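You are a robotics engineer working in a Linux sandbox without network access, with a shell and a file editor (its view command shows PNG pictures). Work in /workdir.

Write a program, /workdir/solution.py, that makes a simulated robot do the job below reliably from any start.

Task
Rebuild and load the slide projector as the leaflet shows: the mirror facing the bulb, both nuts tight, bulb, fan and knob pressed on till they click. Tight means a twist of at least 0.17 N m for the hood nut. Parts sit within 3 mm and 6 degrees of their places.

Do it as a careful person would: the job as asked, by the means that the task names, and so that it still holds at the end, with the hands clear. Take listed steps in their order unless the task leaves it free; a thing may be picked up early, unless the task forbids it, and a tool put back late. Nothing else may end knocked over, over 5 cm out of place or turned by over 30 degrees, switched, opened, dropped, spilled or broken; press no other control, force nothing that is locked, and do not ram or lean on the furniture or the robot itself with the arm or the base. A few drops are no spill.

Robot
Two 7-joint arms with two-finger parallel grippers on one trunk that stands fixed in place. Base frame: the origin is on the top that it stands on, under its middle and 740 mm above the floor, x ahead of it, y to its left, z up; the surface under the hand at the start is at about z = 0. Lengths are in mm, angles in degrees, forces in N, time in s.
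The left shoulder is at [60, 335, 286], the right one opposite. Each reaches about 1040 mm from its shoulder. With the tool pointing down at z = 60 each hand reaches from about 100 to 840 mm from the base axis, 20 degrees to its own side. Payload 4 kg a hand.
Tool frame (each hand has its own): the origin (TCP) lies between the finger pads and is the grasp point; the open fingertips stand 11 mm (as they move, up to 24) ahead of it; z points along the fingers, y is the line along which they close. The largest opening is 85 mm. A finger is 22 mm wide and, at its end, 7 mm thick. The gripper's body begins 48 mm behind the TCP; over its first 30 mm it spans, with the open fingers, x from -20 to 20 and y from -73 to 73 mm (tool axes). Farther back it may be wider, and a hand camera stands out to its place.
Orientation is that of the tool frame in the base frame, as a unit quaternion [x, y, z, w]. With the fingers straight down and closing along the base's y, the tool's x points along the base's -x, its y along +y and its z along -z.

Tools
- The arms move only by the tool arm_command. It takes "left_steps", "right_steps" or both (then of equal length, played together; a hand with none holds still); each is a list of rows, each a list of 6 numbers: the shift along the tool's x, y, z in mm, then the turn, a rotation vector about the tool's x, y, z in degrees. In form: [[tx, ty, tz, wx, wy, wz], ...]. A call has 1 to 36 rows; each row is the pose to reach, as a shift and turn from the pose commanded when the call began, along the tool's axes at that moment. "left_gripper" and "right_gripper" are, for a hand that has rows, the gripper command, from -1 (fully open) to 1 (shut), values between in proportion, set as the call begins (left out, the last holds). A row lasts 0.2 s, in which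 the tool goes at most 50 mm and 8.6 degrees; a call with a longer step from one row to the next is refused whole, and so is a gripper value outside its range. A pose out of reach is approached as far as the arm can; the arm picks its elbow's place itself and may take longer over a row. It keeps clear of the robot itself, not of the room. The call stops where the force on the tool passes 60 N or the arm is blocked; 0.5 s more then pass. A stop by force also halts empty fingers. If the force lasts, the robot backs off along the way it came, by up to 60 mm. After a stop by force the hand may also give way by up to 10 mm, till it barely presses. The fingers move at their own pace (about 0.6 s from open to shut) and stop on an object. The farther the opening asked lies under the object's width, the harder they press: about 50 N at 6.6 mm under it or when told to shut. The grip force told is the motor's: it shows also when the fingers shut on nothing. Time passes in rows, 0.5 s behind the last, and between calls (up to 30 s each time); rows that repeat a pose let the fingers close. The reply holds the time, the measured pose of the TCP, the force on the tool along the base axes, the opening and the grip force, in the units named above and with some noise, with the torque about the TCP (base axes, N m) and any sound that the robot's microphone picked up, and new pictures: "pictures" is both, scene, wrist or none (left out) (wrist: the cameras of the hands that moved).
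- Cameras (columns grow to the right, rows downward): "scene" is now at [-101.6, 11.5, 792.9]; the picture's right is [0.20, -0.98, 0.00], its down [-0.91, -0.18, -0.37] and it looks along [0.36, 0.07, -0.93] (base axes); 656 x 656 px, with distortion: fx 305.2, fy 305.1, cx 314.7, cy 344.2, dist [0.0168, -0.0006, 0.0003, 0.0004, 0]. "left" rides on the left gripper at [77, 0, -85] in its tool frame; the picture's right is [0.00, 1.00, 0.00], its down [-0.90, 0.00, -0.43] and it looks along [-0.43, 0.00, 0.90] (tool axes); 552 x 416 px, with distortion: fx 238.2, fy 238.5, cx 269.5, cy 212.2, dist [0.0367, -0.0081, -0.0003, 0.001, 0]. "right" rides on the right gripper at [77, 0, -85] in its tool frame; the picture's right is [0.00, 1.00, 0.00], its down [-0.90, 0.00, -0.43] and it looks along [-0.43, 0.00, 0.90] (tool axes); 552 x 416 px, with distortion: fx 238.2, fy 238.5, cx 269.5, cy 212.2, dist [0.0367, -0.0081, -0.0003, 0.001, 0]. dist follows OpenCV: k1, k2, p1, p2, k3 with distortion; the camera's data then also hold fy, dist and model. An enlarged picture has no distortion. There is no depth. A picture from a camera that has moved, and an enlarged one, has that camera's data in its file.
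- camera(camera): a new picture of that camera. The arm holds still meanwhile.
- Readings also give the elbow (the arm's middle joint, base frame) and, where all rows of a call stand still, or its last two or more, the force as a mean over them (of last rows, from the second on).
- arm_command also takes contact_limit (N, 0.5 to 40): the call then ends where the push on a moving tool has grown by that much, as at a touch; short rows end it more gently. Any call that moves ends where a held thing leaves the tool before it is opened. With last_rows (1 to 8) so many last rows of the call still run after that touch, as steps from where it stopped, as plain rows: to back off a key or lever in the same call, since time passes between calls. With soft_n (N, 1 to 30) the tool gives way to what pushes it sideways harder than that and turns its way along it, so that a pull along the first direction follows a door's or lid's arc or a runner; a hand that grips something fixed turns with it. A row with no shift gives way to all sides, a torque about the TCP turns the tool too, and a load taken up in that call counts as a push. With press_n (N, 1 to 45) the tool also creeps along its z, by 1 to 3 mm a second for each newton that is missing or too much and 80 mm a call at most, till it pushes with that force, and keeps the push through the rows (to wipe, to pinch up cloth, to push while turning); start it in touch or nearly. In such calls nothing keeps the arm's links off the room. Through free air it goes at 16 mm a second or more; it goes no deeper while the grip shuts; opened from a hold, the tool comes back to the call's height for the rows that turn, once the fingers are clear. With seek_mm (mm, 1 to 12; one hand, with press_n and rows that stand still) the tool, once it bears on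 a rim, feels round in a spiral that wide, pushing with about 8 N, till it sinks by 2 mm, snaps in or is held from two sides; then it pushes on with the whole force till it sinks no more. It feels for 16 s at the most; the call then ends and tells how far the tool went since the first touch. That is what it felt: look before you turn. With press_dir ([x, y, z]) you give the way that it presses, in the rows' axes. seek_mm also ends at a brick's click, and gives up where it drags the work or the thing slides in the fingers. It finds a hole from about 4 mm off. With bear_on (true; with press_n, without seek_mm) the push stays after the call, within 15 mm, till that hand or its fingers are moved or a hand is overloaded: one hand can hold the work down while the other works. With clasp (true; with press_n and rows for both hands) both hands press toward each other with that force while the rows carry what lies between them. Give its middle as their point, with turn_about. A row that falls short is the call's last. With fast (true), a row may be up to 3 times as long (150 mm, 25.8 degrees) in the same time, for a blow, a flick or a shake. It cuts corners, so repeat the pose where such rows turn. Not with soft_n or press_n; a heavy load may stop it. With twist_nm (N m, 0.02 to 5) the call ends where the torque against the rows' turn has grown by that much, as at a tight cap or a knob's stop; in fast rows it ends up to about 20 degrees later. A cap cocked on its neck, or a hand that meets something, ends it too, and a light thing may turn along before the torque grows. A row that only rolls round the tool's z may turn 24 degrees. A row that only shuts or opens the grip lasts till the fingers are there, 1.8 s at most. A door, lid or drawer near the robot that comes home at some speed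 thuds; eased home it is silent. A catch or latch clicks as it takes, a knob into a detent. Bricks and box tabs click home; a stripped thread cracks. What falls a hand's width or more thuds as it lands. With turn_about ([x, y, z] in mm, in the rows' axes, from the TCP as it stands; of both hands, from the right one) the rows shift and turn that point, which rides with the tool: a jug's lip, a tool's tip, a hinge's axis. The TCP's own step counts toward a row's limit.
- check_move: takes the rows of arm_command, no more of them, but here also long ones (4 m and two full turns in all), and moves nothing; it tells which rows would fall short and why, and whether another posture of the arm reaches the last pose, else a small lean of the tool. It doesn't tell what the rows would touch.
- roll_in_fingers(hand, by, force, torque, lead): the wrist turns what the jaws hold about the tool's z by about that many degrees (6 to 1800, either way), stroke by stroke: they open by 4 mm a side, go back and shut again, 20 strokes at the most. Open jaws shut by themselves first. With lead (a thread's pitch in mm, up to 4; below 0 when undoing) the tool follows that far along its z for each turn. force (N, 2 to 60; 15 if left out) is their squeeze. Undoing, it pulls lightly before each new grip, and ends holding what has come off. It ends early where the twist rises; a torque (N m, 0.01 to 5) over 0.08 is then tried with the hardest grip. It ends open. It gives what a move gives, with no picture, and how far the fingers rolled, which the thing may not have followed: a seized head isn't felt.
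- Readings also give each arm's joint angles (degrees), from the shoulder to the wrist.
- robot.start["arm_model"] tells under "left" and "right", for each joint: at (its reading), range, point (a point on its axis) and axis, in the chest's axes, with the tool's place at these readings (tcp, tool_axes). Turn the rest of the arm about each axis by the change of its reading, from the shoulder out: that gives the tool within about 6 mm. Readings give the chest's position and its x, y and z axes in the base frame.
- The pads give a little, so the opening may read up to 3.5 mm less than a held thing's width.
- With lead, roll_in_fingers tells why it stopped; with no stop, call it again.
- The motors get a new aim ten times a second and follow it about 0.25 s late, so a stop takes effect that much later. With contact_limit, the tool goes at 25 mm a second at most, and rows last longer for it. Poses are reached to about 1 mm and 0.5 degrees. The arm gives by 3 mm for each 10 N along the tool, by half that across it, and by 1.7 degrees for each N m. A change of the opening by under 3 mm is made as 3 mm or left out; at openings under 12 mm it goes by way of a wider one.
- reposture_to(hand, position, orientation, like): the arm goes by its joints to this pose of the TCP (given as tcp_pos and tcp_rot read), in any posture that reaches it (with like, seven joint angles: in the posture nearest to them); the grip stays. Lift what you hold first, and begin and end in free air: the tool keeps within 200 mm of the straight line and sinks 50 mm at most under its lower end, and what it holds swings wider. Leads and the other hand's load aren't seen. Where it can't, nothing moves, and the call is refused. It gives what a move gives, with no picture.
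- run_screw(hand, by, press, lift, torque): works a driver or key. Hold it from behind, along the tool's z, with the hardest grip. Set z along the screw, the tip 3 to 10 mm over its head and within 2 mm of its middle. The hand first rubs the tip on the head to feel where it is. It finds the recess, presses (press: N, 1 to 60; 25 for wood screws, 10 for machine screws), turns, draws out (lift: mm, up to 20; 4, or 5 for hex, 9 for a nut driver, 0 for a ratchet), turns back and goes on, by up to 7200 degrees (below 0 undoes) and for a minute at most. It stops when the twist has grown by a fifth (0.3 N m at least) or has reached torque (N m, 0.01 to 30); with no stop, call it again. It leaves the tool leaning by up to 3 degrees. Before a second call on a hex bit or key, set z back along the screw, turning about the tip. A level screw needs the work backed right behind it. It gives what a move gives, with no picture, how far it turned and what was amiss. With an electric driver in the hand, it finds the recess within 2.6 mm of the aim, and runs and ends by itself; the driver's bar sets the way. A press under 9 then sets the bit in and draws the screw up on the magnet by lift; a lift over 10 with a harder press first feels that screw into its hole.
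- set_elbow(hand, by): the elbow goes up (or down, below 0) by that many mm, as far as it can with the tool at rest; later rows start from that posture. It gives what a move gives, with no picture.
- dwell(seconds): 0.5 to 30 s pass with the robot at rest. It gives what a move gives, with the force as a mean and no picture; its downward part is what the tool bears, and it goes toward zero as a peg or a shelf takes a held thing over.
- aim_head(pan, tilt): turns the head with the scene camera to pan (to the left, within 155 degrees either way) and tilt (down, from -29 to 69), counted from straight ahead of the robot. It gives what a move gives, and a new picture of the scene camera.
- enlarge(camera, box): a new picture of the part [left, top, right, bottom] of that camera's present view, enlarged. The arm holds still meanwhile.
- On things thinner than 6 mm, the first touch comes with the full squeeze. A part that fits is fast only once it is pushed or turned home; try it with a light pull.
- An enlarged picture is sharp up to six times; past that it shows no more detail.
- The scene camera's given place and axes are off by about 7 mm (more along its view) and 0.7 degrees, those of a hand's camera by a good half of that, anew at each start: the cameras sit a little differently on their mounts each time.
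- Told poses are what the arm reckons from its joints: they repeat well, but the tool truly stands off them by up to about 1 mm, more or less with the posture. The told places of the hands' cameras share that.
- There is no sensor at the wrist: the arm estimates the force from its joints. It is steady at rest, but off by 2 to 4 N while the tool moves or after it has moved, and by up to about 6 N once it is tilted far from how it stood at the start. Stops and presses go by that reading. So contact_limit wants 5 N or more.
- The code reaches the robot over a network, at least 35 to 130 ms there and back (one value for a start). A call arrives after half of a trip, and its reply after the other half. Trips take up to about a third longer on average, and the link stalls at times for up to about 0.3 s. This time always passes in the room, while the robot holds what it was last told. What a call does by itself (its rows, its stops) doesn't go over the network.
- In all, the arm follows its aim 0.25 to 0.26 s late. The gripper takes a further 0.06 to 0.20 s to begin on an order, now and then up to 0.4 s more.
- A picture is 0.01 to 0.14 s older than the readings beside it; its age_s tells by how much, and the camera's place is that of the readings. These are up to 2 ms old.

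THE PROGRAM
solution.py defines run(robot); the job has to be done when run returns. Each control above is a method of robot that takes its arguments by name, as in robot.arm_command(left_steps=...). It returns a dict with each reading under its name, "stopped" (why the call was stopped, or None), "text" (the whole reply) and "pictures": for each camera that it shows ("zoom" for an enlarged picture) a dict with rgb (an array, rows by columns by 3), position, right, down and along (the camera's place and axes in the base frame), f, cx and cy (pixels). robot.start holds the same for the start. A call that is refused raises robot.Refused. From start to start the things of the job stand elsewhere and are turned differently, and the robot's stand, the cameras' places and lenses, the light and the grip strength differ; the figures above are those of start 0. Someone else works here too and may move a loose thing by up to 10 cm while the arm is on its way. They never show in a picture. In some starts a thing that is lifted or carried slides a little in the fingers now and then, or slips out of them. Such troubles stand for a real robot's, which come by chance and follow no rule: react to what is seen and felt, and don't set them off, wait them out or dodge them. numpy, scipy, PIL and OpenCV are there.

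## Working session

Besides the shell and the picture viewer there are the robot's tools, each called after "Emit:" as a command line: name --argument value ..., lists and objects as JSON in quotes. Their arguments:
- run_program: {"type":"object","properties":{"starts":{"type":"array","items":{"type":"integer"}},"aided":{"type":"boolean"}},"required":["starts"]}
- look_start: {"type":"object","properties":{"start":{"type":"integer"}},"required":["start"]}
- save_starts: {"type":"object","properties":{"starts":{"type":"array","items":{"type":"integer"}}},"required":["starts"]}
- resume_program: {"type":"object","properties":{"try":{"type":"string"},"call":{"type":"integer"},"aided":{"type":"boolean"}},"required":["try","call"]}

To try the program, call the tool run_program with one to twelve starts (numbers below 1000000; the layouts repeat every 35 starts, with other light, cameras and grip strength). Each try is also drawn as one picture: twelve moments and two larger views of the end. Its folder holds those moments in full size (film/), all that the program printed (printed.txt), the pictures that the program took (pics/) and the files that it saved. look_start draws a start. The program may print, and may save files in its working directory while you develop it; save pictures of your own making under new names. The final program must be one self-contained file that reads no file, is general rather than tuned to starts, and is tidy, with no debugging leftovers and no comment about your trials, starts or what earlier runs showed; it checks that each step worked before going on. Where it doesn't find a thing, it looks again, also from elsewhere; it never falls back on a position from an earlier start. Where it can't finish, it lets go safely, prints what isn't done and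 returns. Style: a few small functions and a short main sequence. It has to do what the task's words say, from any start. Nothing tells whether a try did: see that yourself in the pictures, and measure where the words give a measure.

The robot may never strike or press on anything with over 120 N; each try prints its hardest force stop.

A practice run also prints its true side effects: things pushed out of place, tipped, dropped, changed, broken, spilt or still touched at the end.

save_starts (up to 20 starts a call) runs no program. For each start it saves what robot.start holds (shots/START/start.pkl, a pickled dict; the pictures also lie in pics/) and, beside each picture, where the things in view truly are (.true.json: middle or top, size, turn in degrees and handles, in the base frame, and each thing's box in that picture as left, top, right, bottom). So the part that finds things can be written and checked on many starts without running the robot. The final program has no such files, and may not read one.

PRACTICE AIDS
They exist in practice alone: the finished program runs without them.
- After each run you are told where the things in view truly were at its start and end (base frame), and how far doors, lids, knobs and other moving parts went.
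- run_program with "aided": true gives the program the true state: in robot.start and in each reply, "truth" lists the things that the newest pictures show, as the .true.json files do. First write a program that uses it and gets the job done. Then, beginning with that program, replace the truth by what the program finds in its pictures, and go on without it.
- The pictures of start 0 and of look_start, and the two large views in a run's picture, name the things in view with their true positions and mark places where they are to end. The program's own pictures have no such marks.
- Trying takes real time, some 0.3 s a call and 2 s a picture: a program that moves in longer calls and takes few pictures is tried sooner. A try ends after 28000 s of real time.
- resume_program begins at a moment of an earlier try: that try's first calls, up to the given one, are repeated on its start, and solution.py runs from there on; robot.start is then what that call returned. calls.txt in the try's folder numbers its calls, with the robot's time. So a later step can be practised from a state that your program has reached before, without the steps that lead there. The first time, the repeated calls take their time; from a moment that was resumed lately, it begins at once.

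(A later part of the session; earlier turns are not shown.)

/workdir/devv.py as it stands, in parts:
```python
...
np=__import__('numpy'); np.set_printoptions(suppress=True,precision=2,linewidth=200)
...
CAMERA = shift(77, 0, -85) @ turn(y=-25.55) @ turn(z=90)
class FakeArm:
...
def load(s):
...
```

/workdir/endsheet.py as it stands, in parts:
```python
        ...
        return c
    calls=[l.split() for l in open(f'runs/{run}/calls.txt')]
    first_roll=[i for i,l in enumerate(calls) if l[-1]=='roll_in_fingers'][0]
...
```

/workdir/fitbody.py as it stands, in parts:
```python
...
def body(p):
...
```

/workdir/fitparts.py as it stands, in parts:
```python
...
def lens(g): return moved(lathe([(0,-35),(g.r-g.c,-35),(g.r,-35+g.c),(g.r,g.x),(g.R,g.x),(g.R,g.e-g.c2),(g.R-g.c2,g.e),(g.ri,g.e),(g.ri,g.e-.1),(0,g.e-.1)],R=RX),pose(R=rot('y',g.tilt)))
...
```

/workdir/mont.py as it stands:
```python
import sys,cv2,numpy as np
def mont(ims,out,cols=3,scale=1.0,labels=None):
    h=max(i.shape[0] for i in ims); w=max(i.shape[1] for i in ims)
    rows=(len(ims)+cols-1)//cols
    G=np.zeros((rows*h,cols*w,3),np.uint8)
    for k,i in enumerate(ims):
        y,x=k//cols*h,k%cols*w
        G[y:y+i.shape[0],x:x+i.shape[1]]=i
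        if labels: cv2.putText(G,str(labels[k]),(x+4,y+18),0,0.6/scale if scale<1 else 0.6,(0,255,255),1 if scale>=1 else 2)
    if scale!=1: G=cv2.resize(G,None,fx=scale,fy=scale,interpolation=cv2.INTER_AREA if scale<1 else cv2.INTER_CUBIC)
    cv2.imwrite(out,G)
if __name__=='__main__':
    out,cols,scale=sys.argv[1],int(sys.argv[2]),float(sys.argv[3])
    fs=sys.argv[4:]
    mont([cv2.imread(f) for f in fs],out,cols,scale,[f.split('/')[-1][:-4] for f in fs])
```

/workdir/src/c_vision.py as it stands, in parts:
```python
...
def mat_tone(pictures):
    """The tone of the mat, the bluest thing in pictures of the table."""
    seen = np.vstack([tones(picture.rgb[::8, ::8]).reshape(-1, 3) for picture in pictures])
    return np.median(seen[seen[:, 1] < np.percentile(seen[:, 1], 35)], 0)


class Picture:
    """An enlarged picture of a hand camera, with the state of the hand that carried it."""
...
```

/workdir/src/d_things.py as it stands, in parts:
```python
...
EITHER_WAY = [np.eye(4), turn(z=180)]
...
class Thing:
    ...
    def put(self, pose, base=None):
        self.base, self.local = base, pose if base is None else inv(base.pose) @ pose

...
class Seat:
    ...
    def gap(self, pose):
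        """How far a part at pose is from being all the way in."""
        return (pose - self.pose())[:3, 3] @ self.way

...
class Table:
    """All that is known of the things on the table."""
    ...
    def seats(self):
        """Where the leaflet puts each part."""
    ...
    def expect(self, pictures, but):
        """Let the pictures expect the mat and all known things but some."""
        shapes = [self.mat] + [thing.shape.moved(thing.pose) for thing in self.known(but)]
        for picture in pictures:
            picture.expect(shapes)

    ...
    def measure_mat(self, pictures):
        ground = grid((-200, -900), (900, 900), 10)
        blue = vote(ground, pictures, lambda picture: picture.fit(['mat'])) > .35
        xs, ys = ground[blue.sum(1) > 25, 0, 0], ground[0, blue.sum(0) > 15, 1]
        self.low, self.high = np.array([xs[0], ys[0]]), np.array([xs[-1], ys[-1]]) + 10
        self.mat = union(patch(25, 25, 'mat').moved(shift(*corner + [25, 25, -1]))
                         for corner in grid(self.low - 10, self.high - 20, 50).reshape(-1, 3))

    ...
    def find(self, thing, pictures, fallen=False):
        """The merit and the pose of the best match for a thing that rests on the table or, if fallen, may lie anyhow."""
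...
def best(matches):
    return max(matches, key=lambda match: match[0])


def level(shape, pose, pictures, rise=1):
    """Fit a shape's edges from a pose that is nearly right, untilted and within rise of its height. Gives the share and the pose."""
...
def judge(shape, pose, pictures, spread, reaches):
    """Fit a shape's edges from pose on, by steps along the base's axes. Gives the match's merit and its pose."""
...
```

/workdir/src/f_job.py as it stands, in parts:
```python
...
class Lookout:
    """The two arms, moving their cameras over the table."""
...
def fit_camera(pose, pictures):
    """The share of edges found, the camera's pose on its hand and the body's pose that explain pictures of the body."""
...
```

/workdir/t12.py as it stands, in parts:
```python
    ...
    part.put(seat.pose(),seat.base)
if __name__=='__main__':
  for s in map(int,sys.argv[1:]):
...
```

```bash
cd /workdir && sed -n 1,296p src/d_things.py
```

```text
# ---------------------------------------------------------------- the things

STILL = [np.eye(4)]
EITHER_WAY = [np.eye(4), turn(z=180)]
ROUND = [turn(z=a) for a in range(0, 360, 15)]
ROLLS = [turn(x=a) for a in range(0, 360, 90)]
SQUARELY = [roll @ flip for roll in ROLLS for flip in EITHER_WAY]
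TUMBLES = [turn(*way) for way in Rotation.from_quat(RANDOM.normal(size=(300, 4))).as_rotvec(degrees=True)]
LEANS = 0, 12, -12, 25, -25, 40, -40
WIDE, LOOSE = 13, 7
TRUST = .45


class Thing:
    """Something on the table. It lies loose or rides on a base: another thing or a hand.

    rests are the ways it lies on the table and spins the turns that leave it as good as it was.
    twins are the turns that keep its outline; its marks tell those apart. It is carried by pace mm a row.
    """

    def __init__(self, name, shape, grips=(), rests=STILL, spins=STILL, twins=STILL, marks=None, pace=20):
        self.name, self.shape, self.grips, self.rests = name, shape, grips, rests
        self.spins, self.twins, self.marks, self.pace = spins, twins, marks, pace
        self.base = self.local = None
        self.fast, self.slots = False, []
        self.size = np.ptp(apply(rests[0], shape.corners)[:, :2], axis=0)
        self.step = np.clip(self.size.min() / 5, 4, 20)

    @property
    def pose(self):
        return self.local if self.base is None else self.base.pose @ self.local

    @property
    def middle(self):
        return apply(self.pose, self.shape.corners.mean(0))

    def put(self, pose, base=None):
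        self.base, self.local = base, pose if base is None else inv(base.pose) @ pose

    def rides(self, other):
        return self is other or self.base is other or isinstance(self.base, Thing) and self.base.rides(other)


class Grip:
    """A way to hold a part: the tool's pose in the part's frame."""

    def __init__(self, tool, width, cost):
        self.tool, self.width, self.cost = tool, width, cost

    def opening(self, spare):
        return max(self.width + spare, 12.5)

    def holds(self, opening):
        return max(self.width - 4.5, 1) < opening < self.width + 2

    def check(self, opening):
        if not self.holds(opening):
            raise Trouble('it slipped out of the fingers')


def grips(width, across, heights, tilts=LEANS, yaws=(0,), rolls=(0,), cost=0, centre=(0, 0, 0)):
    """Grips whose fingertips reach as deep as they can within across of an axis through centre and between two heights."""
    found = []
    for tilt, yaw, roll in itertools.product(tilts, yaws, rolls):
        way = down(0, tilt)[[0, 2], 2].round(3)
        x, z = np.sign(way) * ([across, np.ptp(heights) / 2] - 11 * abs(way[::-1])) + [0, np.mean(heights)]
        tips = shift(*centre) @ turn(x=roll) @ turn(z=yaw) @ shift(x, 0, z) @ down(0, tilt)
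        found.append(Grip(tips @ shift(z=-fingertip(width)), width, cost))
    return found


def both_ways(*angles):
    return [*angles, *(-angle for angle in angles)]


def lying(shape, *turns):
    """The poses of a shape on the table: upright, and tipped over by each of these turns."""
    return STILL + [shift(z=-apply(way, shape.quads)[..., 2].min()) @ way for way in turns]


class Seat:
    """A place for a part on a base. It goes in by depth, against the direction out, and is let go short of the end.

    A part with a finish has to be made fast there: by a 'push', a 'click', a 'twist' or a 'slide'.
    """

    def __init__(self, base, local, depth, out=(0, 0, 1), short=0, force=12, finish=None):
        self.base, self.local, self.out, self.short, self.force, self.finish = base, local, np.array(out), short, force, finish
        self.entry, self.entered, self.upright = depth + 4, max(depth - 5, (depth + short) / 2), out[2] > 0

    def pose(self, gap=0):
        return (self.base.pose if self.base else np.eye(4)) @ shift(*self.out * gap) @ self.local

    @property
    def way(self):
        """The direction out, in the base frame."""
        return (self.pose(1) - self.pose())[:3, 3]

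    def gap(self, pose):
        """How far a part at pose is from being all the way in."""
        return (pose - self.pose())[:3, 3] @ self.way

    def landing(self, gap):
        """Where a part comes to rest that is let go at gap."""
        if self.finish == 'twist':
            return self.pose(self.short)
        return self.pose(gap * (gap > self.short + 2 or not self.upright))

    def holds(self, part):
        """Whether the part is here for good."""
        return part.base is self.base and self.gap(part.pose) < 2 and (part.fast or not self.finish)


def flat_part(name, shape, face_heights, spins, marks=None):
    """A slide or an optic, to be held by its edges or its faces, or picked up where it lies flat."""
    half, size = shape.corners[:, 0].max(), np.ptp(shape.corners[:, 1])
    ways, rolls = 2 if spins is ROLLS else 1, range(0, 360, 90) if spins is EITHER_WAY else [0]
    holds = grips(size, 11, (size / 2 - 14, 40), yaws=(0, 180)[:ways], cost=half / 3)
    for cost, height in enumerate(face_heights):
        holds += grips(2 * half, 11, (height, 40), yaws=(90, -90)[:ways], cost=cost + 9 - 3 * half)
    holds += grips(size, half + 1, (1, 21), both_ways(30, 45, 60, 75, 90), (0, 180)[:ways], rolls, cost=4)
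    return Thing(name, shape, holds, [shift(z=half) @ turn(y=way) for way in (90, -90)[:ways]], spins, SQUARELY, marks)


def round_part(name, shape, holds):
    """A nut or a knob, which can be turned over by way of its side."""
    radius, _, height = shape.corners.max(0)
    holds += grips(holds[0].width, radius - .5, (.5, height - .5), [*both_ways(45, 55, 90, 125, 135), 180], cost=2)
    return Thing(name, shape, holds, [np.eye(4), shift(-height / 2, 0, radius) @ ALONG_X, shift(z=height) @ turn(y=180)], ROUND)


FAN_GRIPS = grips(16, 11, (17, 40)) + grips(43.5, 14, (1, 23), both_ways(45, 60, 75, 100, 125), (0, 15, 30), cost=2)
BULB_GRIPS = [*grips(18, 8.5, (20, 39), both_ways(45, 55, 65, 75, 90, 105, 120)),
              *grips(18, 11, (24, 50), LEANS[:5], cost=1),
              *(Grip(shift(z=23) @ turn(x=roll) @ down() @ shift(z=4 - fingertip(46)), 46, 6) for roll in (90, -90))]
HOOD_GRIPS = [*grips(24, 11, (64.5, 90), [*LEANS, 50, -50], (0, 180)),
              *grips(60, 14, (64.5, 90), both_ways(45, 55, 75), (90, -90), cost=6),
              *grips(3, 14, (-20, 22), both_ways(130, 168), (0, 180), cost=6, centre=(0, 45.6, 0)),
              *grips(3, 14, (-20, 22), both_ways(130, 168), (0, 180), cost=6, centre=(0, -45.6, 0))]
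LENS_GRIPS = grips(46.9, 10, (12, 34), both_ways(35, 50, 65, 78, 90, 102, 115, 130, 145))
MAGAZINE_GRIPS = [*grips(57.1, 11, (17.5, 40)),
                  *grips(57.1, 14, (2, 24), both_ways(45, 55, 125, 135, 168), cost=4),
                  *grips(26, 14, (0, 30), both_ways(12, 45, 55), rolls=(90, -90), cost=4, centre=(0, 0, 13))]
MAGAZINE_RESTS = lying(MAGAZINE, turn(x=90), ALONG_X, turn(x=180))
HOOD_RESTS = lying(HOOD, turn(x=90), turn(x=-90), turn(y=-90), turn(x=180), turn(x=153), turn(x=-153))


class Table:
    """All that is known of the things on the table."""

    def __init__(self):
        self.trunk = Thing('trunk', TRUNK)
        self.trunk.put(np.eye(4))
        self.body = Thing('body', BASE + FITTINGS)
        self.leaflet = Thing('leaflet', LEAFLET)
        self.fan = Thing('fan', FAN, FAN_GRIPS, lying(FAN, turn(y=20), turn(y=40), turn(y=128.5)), ROUND[::3])
        self.bulb = Thing('bulb', BULB, BULB_GRIPS, [shift(-23, 0, 9) @ ALONG_X], ROUND, pace=12)
        self.mirror = flat_part('mirror', MIRROR, (11.5, 17), ROLLS, MIRROR_FACES)
        self.optics = [self.mirror] + [
            flat_part(name, shape, (11.5, 17), SQUARELY)
            for name, shape in (('rear condenser', CONDENSER), ('heat filter', FILTER), ('front condenser', CONDENSER))]
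        self.hood = Thing('hood', HOOD, HOOD_GRIPS, HOOD_RESTS, twins=EITHER_WAY, marks=HOOD_HOLES)
        self.nuts = [round_part(name, NUT, grips(24.5, 11, (4, 30))) for name in ('rear nut', 'front nut')]
        self.knob = round_part('knob', KNOB, grips(28, 11, (3, 30)))
        self.lens = Thing('lens', LENS, LENS_GRIPS, [shift(z=22.9) @ turn(y=85.3)], ROUND, pace=12)
        self.magazine = Thing('magazine', MAGAZINE, MAGAZINE_GRIPS, MAGAZINE_RESTS, EITHER_WAY, EITHER_WAY)
        self.slides = [flat_part(f'{colour} slide', shape, [19.5], EITHER_WAY, LANDSCAPE) for colour, shape in SLIDES.items()]
        self.racks = {Thing('slide rack', SLIDE_RACK, spins=EITHER_WAY): (self.slides, SLIDE_RACK_SLOTS, 31),
                      Thing('optics rack', OPTIC_RACK, spins=EITHER_WAY): (self.optics, OPTIC_RACK_SLOTS, 29)}
        for rack, (plates, slots, height) in self.racks.items():
            for plate in plates:
                plate.slots = [Seat(rack, shift(x, 0, height) @ flip, 14, force=8) for x in slots for flip in EITHER_WAY[:len(plate.rests)]]
        self.loose = [self.body, self.leaflet, self.hood, *self.racks, self.magazine, Thing('cradle', CRADLE),
                      Thing('stand', STAND, spins=ROUND), self.fan, self.lens, self.bulb, *self.nuts, self.knob]

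    @cached_property
    def seats(self):
        """Where the leaflet puts each part."""
        body = self.body
        return {
            self.fan: Seat(body, shift(*FAN_SHAFT, 44), 11, finish='click'),
            self.bulb: Seat(body, shift(*SOCKET, 40), 8, finish='click'),
            **{plate: Seat(body, shift(x, AXIS, 63), 20, finish='push' if plate.shape is FILTER else None)
               for plate, x in zip(self.optics, OPTIC_SLOTS)},
            self.hood: Seat(body, shift(-53.5, AXIS, 40), 16),
            **{nut: Seat(body, shift(*stud, 102), 13, short=6, finish='twist') for nut, stud in zip(self.nuts, STUDS)},
            self.knob: Seat(body, shift(*KNOB_SHAFT, 44), 11, finish='click'),
            self.lens: Seat(body, shift(100.2, AXIS, 65) @ ALONG_X, 44, out=(1, 0, 0), short=16, force=8, finish='slide'),
            self.magazine: Seat(body, shift(*FRAME, 40), 8, short=5, force=8),
            **{slide: Seat(self.magazine, shift(x, 0, 29), 22) for slide, x in zip(self.slides, SLIDE_SLOTS)}}

    def known(self, but=()):
        return [thing for thing in (self.trunk, *self.loose, *self.optics, *self.slides)
                if thing.local is not None and not any(thing.rides(other) for other in but)]

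    def expect(self, pictures, but):
        """Let the pictures expect the mat and all known things but some."""
        shapes = [self.mat] + [thing.shape.moved(thing.pose) for thing in self.known(but)]
        for picture in pictures:
            picture.expect(shapes)

    def relief(self, but):
        return Relief(union(thing.shape.moved(thing.pose) for thing in self.known(but)))

    def measure_mat(self, pictures):
        ground = grid((-200, -900), (900, 900), 10)
        blue = vote(ground, pictures, lambda picture: picture.fit(['mat'])) > .35
        xs, ys = ground[blue.sum(1) > 25, 0, 0], ground[0, blue.sum(0) > 15, 1]
        self.low, self.high = np.array([xs[0], ys[0]]), np.array([xs[-1], ys[-1]]) + 10
        self.mat = union(patch(25, 25, 'mat').moved(shift(*corner + [25, 25, -1]))
                         for corner in grid(self.low - 10, self.high - 20, 50).reshape(-1, 3))

    def stops(self, part, relief):
        """Where a part can be set down on its way: in the free slots of its rack and on the roomiest spots of the mat."""
        spots = grid(np.maximum(self.low + 80, (150, -500)), np.minimum(self.high - 80, (560, 501)), 20).reshape(-1, 3)
        room = relief.room(spots)
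        roomy = room > norm(part.shape.corners - part.shape.corners.mean(0), axis=1).max() + 12
        rating = room.clip(0, 90) - abs(spots[:, 1]) / 10 - norm(spots - part.middle, axis=1) / 20
        spots = distinct(np.array([shift(*spot) for spot in spots])[roomy], rating[roomy], np.zeros(3), 100, 7)
        return [slot for slot in part.slots if slot.base.local is not None and relief.clearance(slot.pose()[None, :3, 3], 8) > 0] + [
            Seat(None, spot @ turn(z=yaw) @ rest, 8, force=8) for spot in spots for rest in part.rests for yaw in self.yaws(part, rest, 30)]

    def yaws(self, thing, rest, step):
        """The different ways that a thing can be turned on the table."""
        if thing is self.leaflet:
            return np.arange(-30, 31, step)
        return np.arange(0, 360 / sum(rest[2, :3] @ spin[:3, :3] @ rest[2, :3] > .9999 for spin in thing.spins), step)

    def figure(self, thing):
        """The shape that a thing shows together with what rides on it."""
        if thing in self.racks and thing.local is None:
            plates, slots, height = self.racks[thing]
            return union([thing.shape] + [plates[0].shape.painted('any').moved(shift(x, 0, height)) for x in slots])
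        return union([thing.shape] + [other.shape.moved(inv(thing.pose) @ other.pose)
                                      for other in self.known() if other is not thing and other.rides(thing)])

    def matches(self, thing, pictures, rest, spots, tumbled=False):
        """The merits and poses of the best matches for a thing that lies by rest, or tumbled, near one of these spots."""
        shape = self.figure(thing)
        middle, size, step = shape.corners.mean(0), thing.size, thing.step
        angle, spots = np.degrees(step / size.max()), spots + [0, 0, apply(rest, middle)[2]]
        votes = vote(spots, pictures, lambda picture: picture.surprise(set(shape.paints) - {'any'}, size.min()))
        spots = spots[np.argsort(-votes)[:700 if tumbled else 2500]]
        ways = [turn(z=yaw) @ at(0, rest) for yaw in self.yaws(thing, rest, 2 * angle)] + TUMBLES * tumbled
        seeds = np.repeat(np.float32([ways @ shift(*-middle)]), len(spots), 0)
        seeds[..., :3, 3] += spots[:, None]
        free = np.array([1, 1, tumbled, tumbled, tumbled, 1])
        poses = list(search(shape, seeds.reshape(-1, 4, 4), pictures, free * np.repeat([step / 2, angle], 3)))
        flips = [] if thing is self.leaflet else [inv(rest) @ turn(z=180) @ rest] + [turn(x=180)] * tumbled
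        poses += [at(apply(poses[0], middle), poses[0] @ flip) @ shift(*-middle) for flip in flips]
        spread = np.maximum(free * np.repeat([step, 6], 3), [0, 0, .3, .05, .05, 0])
        matches = [judge(shape, pose, pictures, spread, np.geomspace(1.3 * step, 1.5, 6)) for pose in poses]
        for _ in range(12 * tumbled):
            pose = jitter(best(matches)[1][None], middle, [2, 2, 4, 10, 10, 10])[0]
            matches.append(judge(shape, pose, pictures, spread, np.geomspace(step, 1.5, 5)))
        return matches

    def find(self, thing, pictures, fallen=False):
        """The merit and the pose of the best match for a thing that rests on the table or, if fallen, may lie anyhow."""
        self.expect(pictures, [thing])
        relief, spots = self.relief([thing]), grid(self.low, self.high, thing.step).reshape(-1, 3)
        seats = [seat for seat in ([self.seats[thing], *thing.slots] if fallen else []) if seat.base.local is not None]
        matches = [judge(self.figure(thing), pose, pictures, [2, 2, *[2 if fallen else .05] * 3, 2], (3, 2, 1.5, 1.5))
                   for pose in [seat.pose(gap) for seat in seats for gap in {0, seat.short}] + [thing.pose] * (thing.local is not None)]
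        if not fallen:
            return best(matches + self.matches(thing, pictures, thing.rests[0], spots[relief.under(spots, 3) == 0]))
        tops = spots + np.outer(relief.under(spots, 0), [0, 0, 1])
        matches += [match for rest in thing.rests for match in self.matches(thing, pictures, rest, tops)]
        spots = np.vstack([spots[relief.under(spots, 15) + thing.size.max() > z] + [0, 0, z] for z in np.arange(0, 130, thing.step)])
        matches += [(merit - .05, pose) for merit, pose in self.matches(thing, pictures, thing.rests[0], spots, True)]
        return best((merit - relief.unrest(apply(pose, thing.shape.scatter(400)[0])) / 30, pose) for merit, pose in matches)

    def settle(self, thing, pose, pictures, trust):
        """Note a thing as found at pose: which way round it is, and whether it stands in its seat or in a slot.

        Its marks tell the way round, against some trust that it has not turned far.
        """
        twins, rating = pose @ thing.twins, np.zeros(len(thing.twins))
        if thing.marks:
            rating += likeness(thing.marks, twins, pictures, 200) + [level(thing.marks, twin, pictures)[0] for twin in twins]
        log('marks', thing.name, rating)  #dev
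        if thing.local is not None:
            rating += [trust * np.interp(norm(untwist(inv(thing.pose) @ twin)[3:]), [0, 30, 90], [1, .95, 0]) for twin in twins]
        pose = twins[rating.argmax()]
        if thing.spins is ROUND:
            pose = pose @ turn(z=np.degrees(np.arctan2(pose[2, 1], pose[2, 0])))
        thing.put(pose)
        seats = [self.seats[thing], *thing.slots] if thing in self.seats else []
        for seat, spin in itertools.product([seat for seat in seats if seat.base.local is not None], thing.spins):
            gap = seat.gap(pose)
            if -5 < gap < seat.entered and norm(untwist(inv(seat.pose(gap) @ spin) @ pose) / [5, 5, 5, 7, 7, 20]) < 1:
                thing.put(seat.pose(gap), seat.base)

    def confirm(self, part, pictures):
```

```bash
cd /workdir && cat exp_lens.py mkexp.py devv.py t80.py; grep -n -i "lens" src/b_shapes.py
```

```text
def run(robot):
    np.set_printoptions(suppress=True, precision=1)
    arms = [Arm(robot, 'left', 1), Arm(robot, 'right', -1)]
    arm = min(arms, key=lambda a: a.pose[2, 3])
    S = {}
    def see(tag):
        r = robot.camera(camera=arm.name)
        T = {t['name']: t for t in r['truth']}
        for n in ('projector body', 'projection lens'):
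            if n in T: S[n] = T[n]
        b, l = S['projector body'], S['projection lens']
        key = [k for k in b if 'turn' in k or 'yaw' in k][0]
        B = at(b['centre'], turn(z=b[key])); S['B'] = B
        print(tag, 'lens', apply(inv(B), l['centre']), 'tilt', l.get('tilt'), 'yaw', round(l[key] - b[key], 1), 'body', np.array(b['centre']), b[key], 'tcp', apply(inv(B), arm.pose[:3, 3]),
              'F', np.array(arm.reply[arm.name + '_force']) @ B[:3, :3], 'knob', T.get('focus knob', {}).get('centre'), 'elbow', arm.reply[arm.name + '_elbow'], 'q', arm.angles.round(), str(arm.reply.get('stopped'))[:50])
    see('start')
    way, tool = S['B'][:3, 0], arm.pose
    print(arm.name, 'z', arm.pose[:3, 2] @ S['B'][:3, :3], S['projection lens'])
    EXPERIMENT
import sys,textwrap
body=textwrap.indent(sys.stdin.read().strip(),'    ').lstrip()
open('solution.py','w').write(open('solution_059.py').read()+open('exp_lens.py').read().replace('EXPERIMENT',body))
compile(open('solution.py').read(),'s','exec')
import pickle,sys,time,glob
sys.path.insert(0,'/workdir')
np=__import__('numpy'); np.set_printoptions(suppress=True,precision=2,linewidth=200)
HOOKS={}
def log(*a,**k):
    if a[0] in HOOKS: HOOKS[a[0]](*a[1:],**k)
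def truth(*a): pass
for f in sorted(glob.glob('/workdir/src/[a-f]_*.py')): exec(compile(open(f).read(),f,'exec'))
from mont import mont
CAMERA = shift(77, 0, -85) @ turn(y=-25.55) @ turn(z=90)
class FakeArm:
    def __init__(s,h): s.hand=h; s.eye=CAMERA.copy(); s.opening=85
def load(s):
    V,tr=pickle.load(open(f'/workdir/runs/01{0 if s<2 else 1}_start{s}/views.pkl','rb'))
    arms={h:FakeArm(h) for h in ('left','right')}; P=[]; truth={}
    for v in V:
        for t in v[5] or []: truth[(t['name'],tuple(t['centre']))]=t
        if v[1]=='scene': continue
        A=arms[v[1]]; A.pose=v[2]; p=Picture(v[4],A); p.name=v[0]; p.raw=v[4]; P.append(p)
    for A in arms.values(): A.mat=mat_tone([p for p in P if p.arm is A and p.name=='survey'])
    for t in tr['start']: truth[(t['name'],tuple(t['centre']))]=t
    return arms,P,list(truth.values())
def draw(p,items,scale=1):
    im=cv2.resize(p.raw['rgb'][...,::-1],None,fx=scale,fy=scale,interpolation=cv2.INTER_CUBIC)
    for shape,T in items:
        if T is None: continue
        pts,_=outline(p,shape,p.view@T)
        for q in (p.pixels(apply(p.view@T,pts))+.5)*scale-.5: cv2.circle(im,(int(q[0]*16),int(q[1]*16)),8,(0,255,0),-1,cv2.LINE_AA,4)
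    return im
def dbg(f):
    d=pickle.load(open(f,'rb')); A=FakeArm('x'); A.eye,A.mat,A.opening,A.pose=d['eye'],d['mat'],d['opening'],d['tool']
    p=Picture(d['data'],A); p.raw=d['data']; W=Table(); st=d['state']
    by={x.name:x for x in (*W.loose,*W.optics,*W.slides)}
    for h,v in st['arms'].items(): by[h]=FakeArm(h); by[h].pose=v[2]
    for n,(b,l) in st['things'].items(): by[n].base,by[n].local=by.get(b),l
    W.low,W.high=st['low'],st['high']; W.mat=union(patch(25, 25, 'mat').moved(shift(*corner + [25, 25, -1])) for corner in grid(W.low - 10, W.high - 20, 50).reshape(-1, 3))
    return p,W,d['pose'],by
def world(st):
    W=Table(); by={x.name:x for x in (*W.loose,*W.optics,*W.slides)}
    for h,v in st['arms'].items(): by[h]=FakeArm(h); by[h].eye,by[h].mat,by[h].pose=v
    for n,(b,l) in st['things'].items(): by[n].base,by[n].local=by.get(b),(l@ALONG_X if n=='lens' and l is not None and 'v2' not in st else l)
    W.low,W.high=st['low'],st['high']; W.mat=union(patch(25, 25, 'mat').moved(shift(*corner + [25, 25, -1])) for corner in grid(W.low - 10, W.high - 20, 50).reshape(-1, 3))
    return W,by
def drop(f):
    d=pickle.load(open(f,'rb')); W,by=world(d['state']); P=[]
    for data,tool,h,op in d['pics']:
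        A=by[h]; A.pose,A.opening=tool,op; p=Picture(data,A); p.raw=data; P.append(p)
    return P,W,by,d
import re, numpy as np, collections
T = {
274: "projector body middle [292.0, 61.0, 58.0], turned -170.0 degrees; red-framed mirror middle [374.0, 35.0, 63.0], turned -170.0 degrees; condenser lens middle [319.0, 25.0, 63.0], turned -170.0 degrees; green heat filter middle [295.0, 21.0, 63.0], turned -170.0 degrees; condenser lens middle [272.0, 17.0, 63.0], turned -170.0 degrees; lamp hood middle [350.0, 31.0, 80.0], turned -170.0 degrees; projection lens middle [200.0, 4.0, 64.0], turned -170.0 degrees; slide magazine middle [318.0, 122.0, 53.0], turned 10.0 degrees; white photo slide middle [362.0, 130.0, 69.0], turned 10.0 degrees; blue photo slide middle [344.0, 127.0, 69.0], turned 10.0 degrees; yellow photo slide middle [327.0, 124.0, 69.0], turned 10.0 degrees; green photo slide middle [309.0, 121.0, 69.0], turned 10.0 degrees; red photo slide middle [291.0, 117.0, 69.0], turned 10.0 degrees; orange photo slide middle [274.0, 114.0, 69.0], turned 10.0 degrees; orange fan middle [412.0, 42.0, 60.0], turned -80.0 degrees; focus knob middle [184.0, 98.0, 53.0], turned 82.0 degrees",
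280: "projector body middle [278.0, 72.0, 58.0], turned -138.4 degrees; condenser lens middle [284.0, 23.0, 63.0], turned -139.0 degrees; lamp hood middle [343.0, 77.0, 80.0], turned -138.0 degrees; projection lens middle [228.0, -26.0, 64.0], turned -138.0 degrees; slide magazine middle [266.0, 137.0, 53.0], turned -138.0 degrees; white photo slide middle [299.0, 167.0, 69.0], turned 42.0 degrees; blue photo slide middle [286.0, 155.0, 69.0], turned 42.0 degrees; yellow photo slide middle [273.0, 143.0, 69.0], turned 42.0 degrees; green photo slide middle [260.0, 131.0, 69.0], turned 42.0 degrees; red photo slide middle [246.0, 119.0, 69.0], turned -138.0 degrees; orange photo slide middle [233.0, 106.0, 69.0], turned -138.0 degrees; projector bulb middle [340.0, 74.0, 63.0], turned -53.0 degrees; focus knob middle [167.0, 46.0, 53.0], turned 116.0 degrees; hood nut middle [268.0, 59.0, 109.0], turned -80.0 degrees; hood nut middle [427.0, 105.0, 109.0], turned 114.0 degrees",
286: "projector body middle [312.0, -32.0, 58.0], turned -90.0 degrees; condenser lens middle [352.0, -60.0, 63.0], turned -90.0 degrees; lamp hood middle [352.0, 21.0, 80.0], turned -89.0 degrees; projection lens middle [352.0, -133.0, 64.0], turned -90.0 degrees; slide magazine middle [256.0, 2.0, 53.0], turned -90.0 degrees; white photo slide middle [255.0, 47.0, 69.0], turned -89.0 degrees; blue photo slide middle [255.0, 29.0, 69.0], turned -90.0 degrees; yellow photo slide middle [256.0, 11.0, 69.0], turned 90.0 degrees; green photo slide middle [256.0, -7.0, 69.0], turned -89.0 degrees; red photo slide middle [256.0, -25.0, 69.0], turned -90.0 degrees; orange photo slide middle [257.0, -43.0, 69.0], turned -90.0 degrees; projector bulb middle [351.0, 16.0, 63.0], turned -16.0 degrees; focus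 knob middle [257.0, -132.0, 53.0], turned -169.0 degrees; hood nut middle [315.0, -48.0, 109.0], turned -8.0 degrees; hood nut middle [384.0, 103.0, 109.0], turned 160.0 degrees",
292: "projector body middle [380.0, 75.0, 58.0], turned -99.0 degrees; red-framed mirror middle [432.0, 143.0, 63.0], turned -99.0 degrees; condenser lens middle [416.0, 41.0, 63.0], turned -98.0 degrees; green heat filter middle [419.0, 64.0, 63.0], turned -98.0 degrees; condenser lens middle [423.0, 88.0, 63.0], turned -99.0 degrees; lamp hood middle [428.0, 120.0, 80.0], turned -99.0 degrees; projection lens middle [404.0, -31.0, 64.0], turned -99.0 degrees; slide magazine middle [331.0, 118.0, 53.0], turned -99.0 degrees; white photo slide middle [339.0, 162.0, 69.0], turned -99.0 degrees; blue photo slide middle [336.0, 144.0, 69.0], turned -99.0 degrees; yellow photo slide middle [333.0, 126.0, 69.0], turned -99.0 degrees; green photo slide middle [330.0, 108.0, 69.0], turned -99.0 degrees; red photo slide middle [327.0, 91.0, 69.0], turned -99.0 degrees; orange photo slide middle [324.0, 73.0, 69.0], turned -99.0 degrees; projector bulb middle [428.0, 116.0, 63.0], turned 91.0 degrees; focus knob middle [310.0, -15.0, 53.0], turned -10.0 degrees",
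298: "projector body middle [256.0, -225.0, 58.0], turned -78.0 degrees; condenser lens middle [301.0, -244.0, 63.0], turned -79.0 degrees; lamp hood middle [285.0, -166.0, 80.0], turned -78.0 degrees; projection lens middle [316.0, -315.0, 64.0], turned -78.0 degrees; slide magazine middle [194.0, -201.0, 53.0], turned 102.0 degrees; white photo slide middle [185.0, -157.0, 69.0], turned 102.0 degrees; blue photo slide middle [189.0, -174.0, 69.0], turned 102.0 degrees; yellow photo slide middle [193.0, -192.0, 69.0], turned 102.0 degrees; green photo slide middle [196.0, -209.0, 69.0], turned 102.0 degrees; red photo slide middle [200.0, -227.0, 69.0], turned 102.0 degrees; orange photo slide middle [203.0, -245.0, 69.0], turned 102.0 degrees; projector bulb middle [285.0, -169.0, 63.0], turned 24.0 degrees; focus knob middle [223.0, -334.0, 53.0], turned -24.0 degrees; hood nut middle [300.0, -78.0, 109.0], turned 159.0 degrees; hood nut middle [262.0, -240.0, 109.0], turned 131.0 degrees",
304: "projector body middle [293.0, -179.0, 58.0], turned 172.0 degrees; condenser lens middle [260.0, -215.0, 63.0], turned 172.0 degrees; green heat filter middle [283.0, -219.0, 63.0], turned 172.0 degrees; lamp hood middle [339.0, -226.0, 80.0], turned 172.0 degrees; projection lens middle [187.0, -204.0, 64.0], turned 172.0 degrees; slide magazine middle [337.0, -129.0, 53.0], turned -8.0 degrees; white photo slide middle [381.0, -135.0, 69.0], turned -8.0 degrees; blue photo slide middle [364.0, -133.0, 69.0], turned -9.0 degrees; yellow photo slide middle [346.0, -130.0, 69.0], turned -8.0 degrees; green photo slide middle [328.0, -127.0, 69.0], turned -8.0 degrees; red photo slide middle [310.0, -124.0, 69.0], turned -8.0 degrees; orange photo slide middle [292.0, -122.0, 69.0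], turned -8.0 degrees; orange fan middle [401.0, -236.0, 60.0], turned -143.0 degrees; focus knob middle [202.0, -111.0, 53.0], turned 153.0 degrees; hood nut middle [277.0, -180.0, 109.0], turned 17.0 degrees; hood nut middle [415.0, -272.0, 109.0], turned 32.0 degrees"}
R = collections.defaultdict(list)
for k, s in T.items():
    it = [(m[0].strip(), np.array(eval(m[1])), float(m[2])) for m in re.findall(r"([a-z\- ]+) middle (\[[^\]]+\]), turned (\S+)", s)]
    _, p, a = it[0]; c, sn = np.cos(np.radians(a)), np.sin(np.radians(a))
    for n, q, b in it[1:]:
        d = q - p; x, y = c*d[0]+sn*d[1], -sn*d[0]+c*d[1]
        if n in ('condenser lens', 'hood nut'): n += '+' if x > 0 else '-'
        R[n].append(f"{k}:({x:.1f},{y:.1f},{q[2]:.0f},{(b-a+180)%360-180:.0f})")
for n, v in R.items(): print(n.ljust(20), ' '.join(v))
139:LENS = lathe([(0, -35), (18.5, -35), (20, -33.5), (20, 9), (23.45, 9), (23.45, 34), (22.45, 35), (17.8, 35), (0, 35)],
```

```bash
cd /workdir && sed -n 135,145p src/b_shapes.py; sed -n 318,362p src/d_things.py; grep -n "def judge" -B1 -A14 src/*.py;  grep -n "def level" -A10 src/*.py; ls runs/059_start365/pics | tail -12; cat runs/059_start365/pics/545*.json; ls runs/ | tail -40
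```

```text
    block(8, 21.5, -.7, .7, 3, 15, 'orange').moved(turn(z=45 * i)) for i in range(8))
BULB = lathe([(0, 0), (4, 0), (6, 2), (6, 14), (9, 18), (9, 42), (7, 46), (0, 46)], 'steel steel steel cream cream cream cream')
KNOB = lathe([(0, 0), (14, 0), (14, 16.5), (12.5, 18), (10, 18), (0, 18)], 'black black black black steel')
NUT = lathe([(3.3, 0), (7, 0), (7, 4), (12.3, 4), (12.3, 14), (3.3, 14), (3.3, 0)], 'brass brass brass brass brass any')
LENS = lathe([(0, -35), (18.5, -35), (20, -33.5), (20, 9), (23.45, 9), (23.45, 34), (22.45, 35), (17.8, 35), (0, 35)],
             'steel steel steel black black black black any')
HOOD_HOLES = union(disc(3.8, 'black').moved(shift(*hole, 62.05)) for hole in ((-81.5, 34), (68.5, -37)))
HOOD = union([
    block(-94.75, 94.75, -47.1, 47.1, 59, 62, 'grey'), block(-94.75, -91.75, -44.1, 44.1, 0, 59, 'grey'),
    block(-94.75, 94.75, 44.1, 47.1, 0, 59, 'grey'), block(-94.75, 94.75, -47.1, -44.1, 0, 59, 'grey'),
    slab(30, 12, [(0, 62), (0, 80), (99, 80)], 'any white'),
        """Find these things on the table, the clearest first."""
        matches = {}
        for thing in things:
            matches[thing] = self.find(thing, pictures)
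            if np.ptp(thing.shape.corners, axis=0).max() > 100:
                self.accept(thing, *matches.pop(thing), pictures, .6)
        while matches:
            thing = max(matches, key=lambda thing: matches[thing][0])
            if self.accept(thing, *matches.pop(thing), pictures):
                for other, (_, pose) in matches.items():
                    if norm(pose[:3, 3] - thing.pose[:3, 3]) < 60:
                        matches[other] = self.find(other, pictures)

    def accept(self, thing, merit, pose, pictures, least=.75, trust=TRUST):
        """Note a match if it is good enough, and tell whether it is."""
        log('match', thing.name, merit, pose)  #dev
        if merit > least:
            fresh = thing.local is None
            self.settle(thing, pose, pictures, trust)
            if fresh and thing in self.racks:
                self.sort_plates(thing, pictures)
        return merit > least


def best(matches):
    return max(matches, key=lambda match: match[0])


def level(shape, pose, pictures, rise=1):
    """Fit a shape's edges from a pose that is nearly right, untilted and within rise of its height. Gives the share and the pose."""
    def stepped(x):
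        return pose @ twist([*x[:3], 0, 0, x[3]])

    x, share = align(shape, pictures, lambda x, picture: picture.view @ stepped(x), [1.5, 1.5, rise, .4], (2, 1.3, .8))
    return share, stepped(x)


def judge(shape, pose, pictures, spread, reaches):
    """Fit a shape's edges from pose on, by steps along the base's axes. Gives the match's merit and its pose."""
    def stepped(x):
        return at(pose[:3, 3] + x[:3], turn(*x[3:]) @ pose)

    x, share = align(shape, pictures, lambda x, picture: picture.view @ stepped(x), spread, reaches)
    poses = stepped(x)[None]
    return share + likeness(shape, poses, pictures, 600, True)[0] - spill(shape, poses, pictures)[0] / 2, poses[0]
src/d_things.py-354-
src/d_things.py:355:def judge(shape, pose, pictures, spread, reaches):
src/d_things.py-356-    """Fit a shape's edges from pose on, by steps along the base's axes. Gives the match's merit and its pose."""
src/d_things.py-357-    def stepped(x):
src/d_things.py-358-        return at(pose[:3, 3] + x[:3], turn(*x[3:]) @ pose)
src/d_things.py-359-
src/d_things.py-360-    x, share = align(shape, pictures, lambda x, picture: picture.view @ stepped(x), spread, reaches)
src/d_things.py-361-    poses = stepped(x)[None]
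src/d_things.py-362-    return share + likeness(shape, poses, pictures, 600, True)[0] - spill(shape, poses, pictures)[0] / 2, poses[0]
src/d_things.py:346:def level(shape, pose, pictures, rise=1):
src/d_things.py-347-    """Fit a shape's edges from a pose that is nearly right, untilted and within rise of its height. Gives the share and the pose."""
src/d_things.py-348-    def stepped(x):
src/d_things.py-349-        return pose @ twist([*x[:3], 0, 0, x[3]])
src/d_things.py-350-
src/d_things.py-351-    x, share = align(shape, pictures, lambda x, picture: picture.view @ stepped(x), [1.5, 1.5, rise, .4], (2, 1.3, .8))
src/d_things.py-352-    return share, stepped(x)
src/d_things.py-353-
src/d_things.py-354-
src/d_things.py-355-def judge(shape, pose, pictures, spread, reaches):
src/d_things.py-356-    """Fit a shape's edges from pose on, by steps along the base's axes. Gives the match's merit and its pose."""
535_zoom.json
535_zoom.png
537_zoom.json
537_zoom.png
542_zoom.json
542_zoom.png
545_zoom.json
545_zoom.png
547_zoom.json
547_zoom.png
550_zoom.json
550_zoom.png
{"position": [336.3, 50.4, 333.1], "right": [-0.7184, -0.6956, -0.0012], "down": [-0.6839, 0.706, 0.1837], "along": [-0.1269, 0.1328, -0.9829], "f": 403.7, "cx": 276.5, "cy": 350.4, "age_s": 0.079}049_start246
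049_start248
049_start249
049_start252
050_start206
051_start238
051_start244
051_start250
051_start256
051_start262
051_start268
052_start274
052_start280
052_start286
052_start292
052_start298
052_start304
053_start298
054_start298
054_start308
054_start333
054_start343
054_start346
054_start353
055_start298
056_start298
057_start298
058_start298
059_start352
059_start359
059_start365
059_start371
059_start378
059_start413
060_start365
061_start365
062_start365
063_start365
064_start365
065_start365
```

```bash
cd /workdir && grep -n enlarge runs/059_start365/calls.txt | head -26 | cut -c1-110; grep enlarge runs/059_start365/calls.txt | tail -4 | cut -c1-110; ls runs/059_start365 runs/059_start365/pics | head -20; cat runs/059_start365/printed.txt | head
```

```text
5:5 19.6 s enlarge
6:6 19.6 s enlarge
8:8 23.8 s enlarge
9:9 23.8 s enlarge
12:12 28.9 s enlarge
13:13 29.0 s enlarge
17:17 37.9 s enlarge
18:18 38.0 s enlarge
20:20 42.1 s enlarge
21:21 42.2 s enlarge
24:24 47.5 s enlarge
25:25 47.5 s enlarge
28:28 63.9 s enlarge
31:31 68.3 s enlarge
34:34 74.6 s enlarge
36:36 77.3 s enlarge
41:41 85.5 s enlarge
43:43 88.4 s enlarge
49:49 109.9 s enlarge
51:51 112.6 s enlarge
54:54 118.9 s enlarge
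56:56 121.7 s enlarge
60:60 128.4 s enlarge
62:62 131.3 s enlarge
66:66 171.9 s enlarge
68:68 176.2 s enlarge
489 1508.4 s enlarge
492 1529.5 s enlarge
494 1534.0 s enlarge
497 1541.1 s enlarge
runs/059_start365:
calls.txt
film
film.png
pics
printed.txt
solution.py

runs/059_start365/pics:
000_left.json
000_left.png
000_right.json
000_right.png
000_scene.json
000_scene.png
007_zoom.json
007_zoom.png
008_zoom.json
008_zoom.png
011_zoom.json
```

```bash
cd /workdir && cat > t83.py <<'EOF'
from devv import *
import json,os,re
from multiprocessing import Pool
def pic(f,A):
    d=json.load(open(f)); d['rgb']=cv2.imread(f[:-4]+'png')[...,::-1].copy()
    T=np.eye(4); T[:3,:3]=Rotation.from_matrix(np.transpose([d['right'],d['down'],d['along']])).as_matrix(); T[:3,3]=d['position']
    A.pose=T@inv(CAMERA); p=Picture(d,A); p.raw=d; return p
def setup(run,last=3):
    cache=f'tmp/setup_{run}.pkl'
    F=sorted(glob.glob(f'runs/{run}/pics/*_zoom.json'))
    t=[float(l.split()[1]) for l in open(f'runs/{run}/calls.txt') if 'enlarge' in l]
    L,R=FakeArm('left'),FakeArm('right')
    S=[pic(f,L) for f in F[:6]],[pic(f,R) for f in F[6:12]]
    L.mat,R.mat=mat_tone(S[0]),mat_tone(S[1])
    W=Table(); W.measure_mat(S[0]+S[1])
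    if os.path.exists(cache): L.eye,R.eye,pose=pickle.load(open(cache,'rb'))
    else:
        pose=W.find(W.body,S[0]+S[1])[1]
        k=13+int(np.argmax(np.diff(t[12:19])))
        for A,fs in ((R,F[12:k]),(L,F[k:k+5])):
            P=[pic(f,A) for f in fs]
            share,A.eye,pose=best(fit_camera(pose@flip,P) for flip in EITHER_WAY)
        pickle.dump((L.eye,R.eye,pose),open(cache,'wb'))
    W.body.put(pose)
    for part,seat in W.seats.items(): part.put(seat.pose(),seat.base); part.fast=True
    return W,L,R,F
def pin(W,P):
    class K: table=W
    try: Lookout.pin(K,W.body,P)
    except Trouble: print('pin failed')
def review(run,sl=slice(-3,None)):
    W,L,R,F=setup(run); b=W.body.pose; out=[]
    for A in (L,R):
        P=[pic(f,A) for f in F[sl]]; W.body.put(b); pin(W,P)
        out.append((level(W.body.shape,W.body.pose,P)[0],(P,W.body.pose)))
    sh,(P,pose)=best(out); W.body.put(pose); return W,P,[round(o[0],2) for o in out]
def one(run):
    W,P,sh=review(run); lens=W.lens; seat=W.seats[lens]; W.expect(P,[lens]); s=f'{run} {sh}'
    for g in (0,2,4,6,8):
        m,pose=judge(lens.shape,seat.pose(g),P,[1.5,1.5,1.5,.5,.5,.5],(3,2,1.5,1,1)); s+=f' | {g}: {m:.2f} {seat.gap(pose):.1f}'
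    return s
if __name__=='__main__':
    runs=sorted(os.path.basename(r) for r in glob.glob('runs/059_*')+glob.glob('runs/052_*'))
    with Pool(6) as p:
        for s in p.imap(one,runs): print(s,flush=True)
EOF
nproc; OMP_NUM_THREADS=1 timeout 550 python3 t83.py
```

```text
2
052_start274 [np.float64(0.64), np.float64(0.38)] | 0: 1.01 -0.1 | 2: 1.02 -0.1 | 4: 0.43 4.3 | 6: 0.43 6.2 | 8: 0.23 9.5
052_start280 [np.float64(0.65), np.float64(0.35)] | 0: 0.90 1.5 | 2: 0.89 1.6 | 4: 0.88 1.6 | 6: 0.36 5.2 | 8: 0.18 8.6
052_start286 [np.float64(0.13), np.float64(0.79)] | 0: 0.89 -0.1 | 2: 0.88 -0.0 | 4: 0.65 1.4 | 6: 0.36 6.5 | 8: 0.21 8.5
052_start292 [np.float64(0.68), np.float64(0.31)] | 0: 0.88 0.4 | 2: 0.88 0.4 | 4: 0.39 2.9 | 6: 0.27 5.9 | 8: 0.22 8.5
052_start298 [np.float64(0.42), np.float64(0.73)] | 0: 1.06 0.0 | 2: 1.05 0.1 | 4: 0.40 4.7 | 6: 0.30 7.6 | 8: 0.22 9.7
052_start304 [np.float64(0.13), np.float64(0.72)] | 0: 0.94 0.3 | 2: 0.91 0.3 | 4: 0.75 0.9 | 6: 0.30 6.5 | 8: 0.21 8.5
059_start352 [np.float64(0.11), np.float64(0.64)] | 0: 0.96 1.7 | 2: 0.94 2.0 | 4: 0.91 2.2 | 6: 0.47 5.1 | 8: 0.37 7.4
059_start359 [np.float64(0.7), np.float64(0.15)] | 0: 0.99 -0.0 | 2: 1.00 0.0 | 4: 0.42 4.3 | 6: 0.36 7.0 | 8: 0.23 8.7
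059_start365 [np.float64(0.7), np.float64(0.37)] | 0: 0.57 1.8 | 2: 0.95 3.9 | 4: 0.90 4.2 | 6: 0.90 4.2 | 8: 0.39 7.7
059_start371 [np.float64(0.14), np.float64(0.6)] | 0: 0.89 1.6 | 2: 0.91 1.7 | 4: 0.93 1.8 | 6: 0.37 7.1 | 8: 0.36 7.4
059_start378 [np.float64(0.77), np.float64(0.11)] | 0: 1.09 0.2 | 2: 1.08 0.2 | 4: 0.78 1.3 | 6: 0.42 6.5 | 8: 0.21 8.9
059_start413 [np.float64(0.69), np.float64(0.16)] | 0: 0.99 1.7 | 2: 0.99 1.8 | 4: 1.00 1.9 | 6: 0.43 6.8 | 8: 0.28 9.5
pin failed
pin failed
pin failed
pin failed
pin failed
pin failed
pin failed
```

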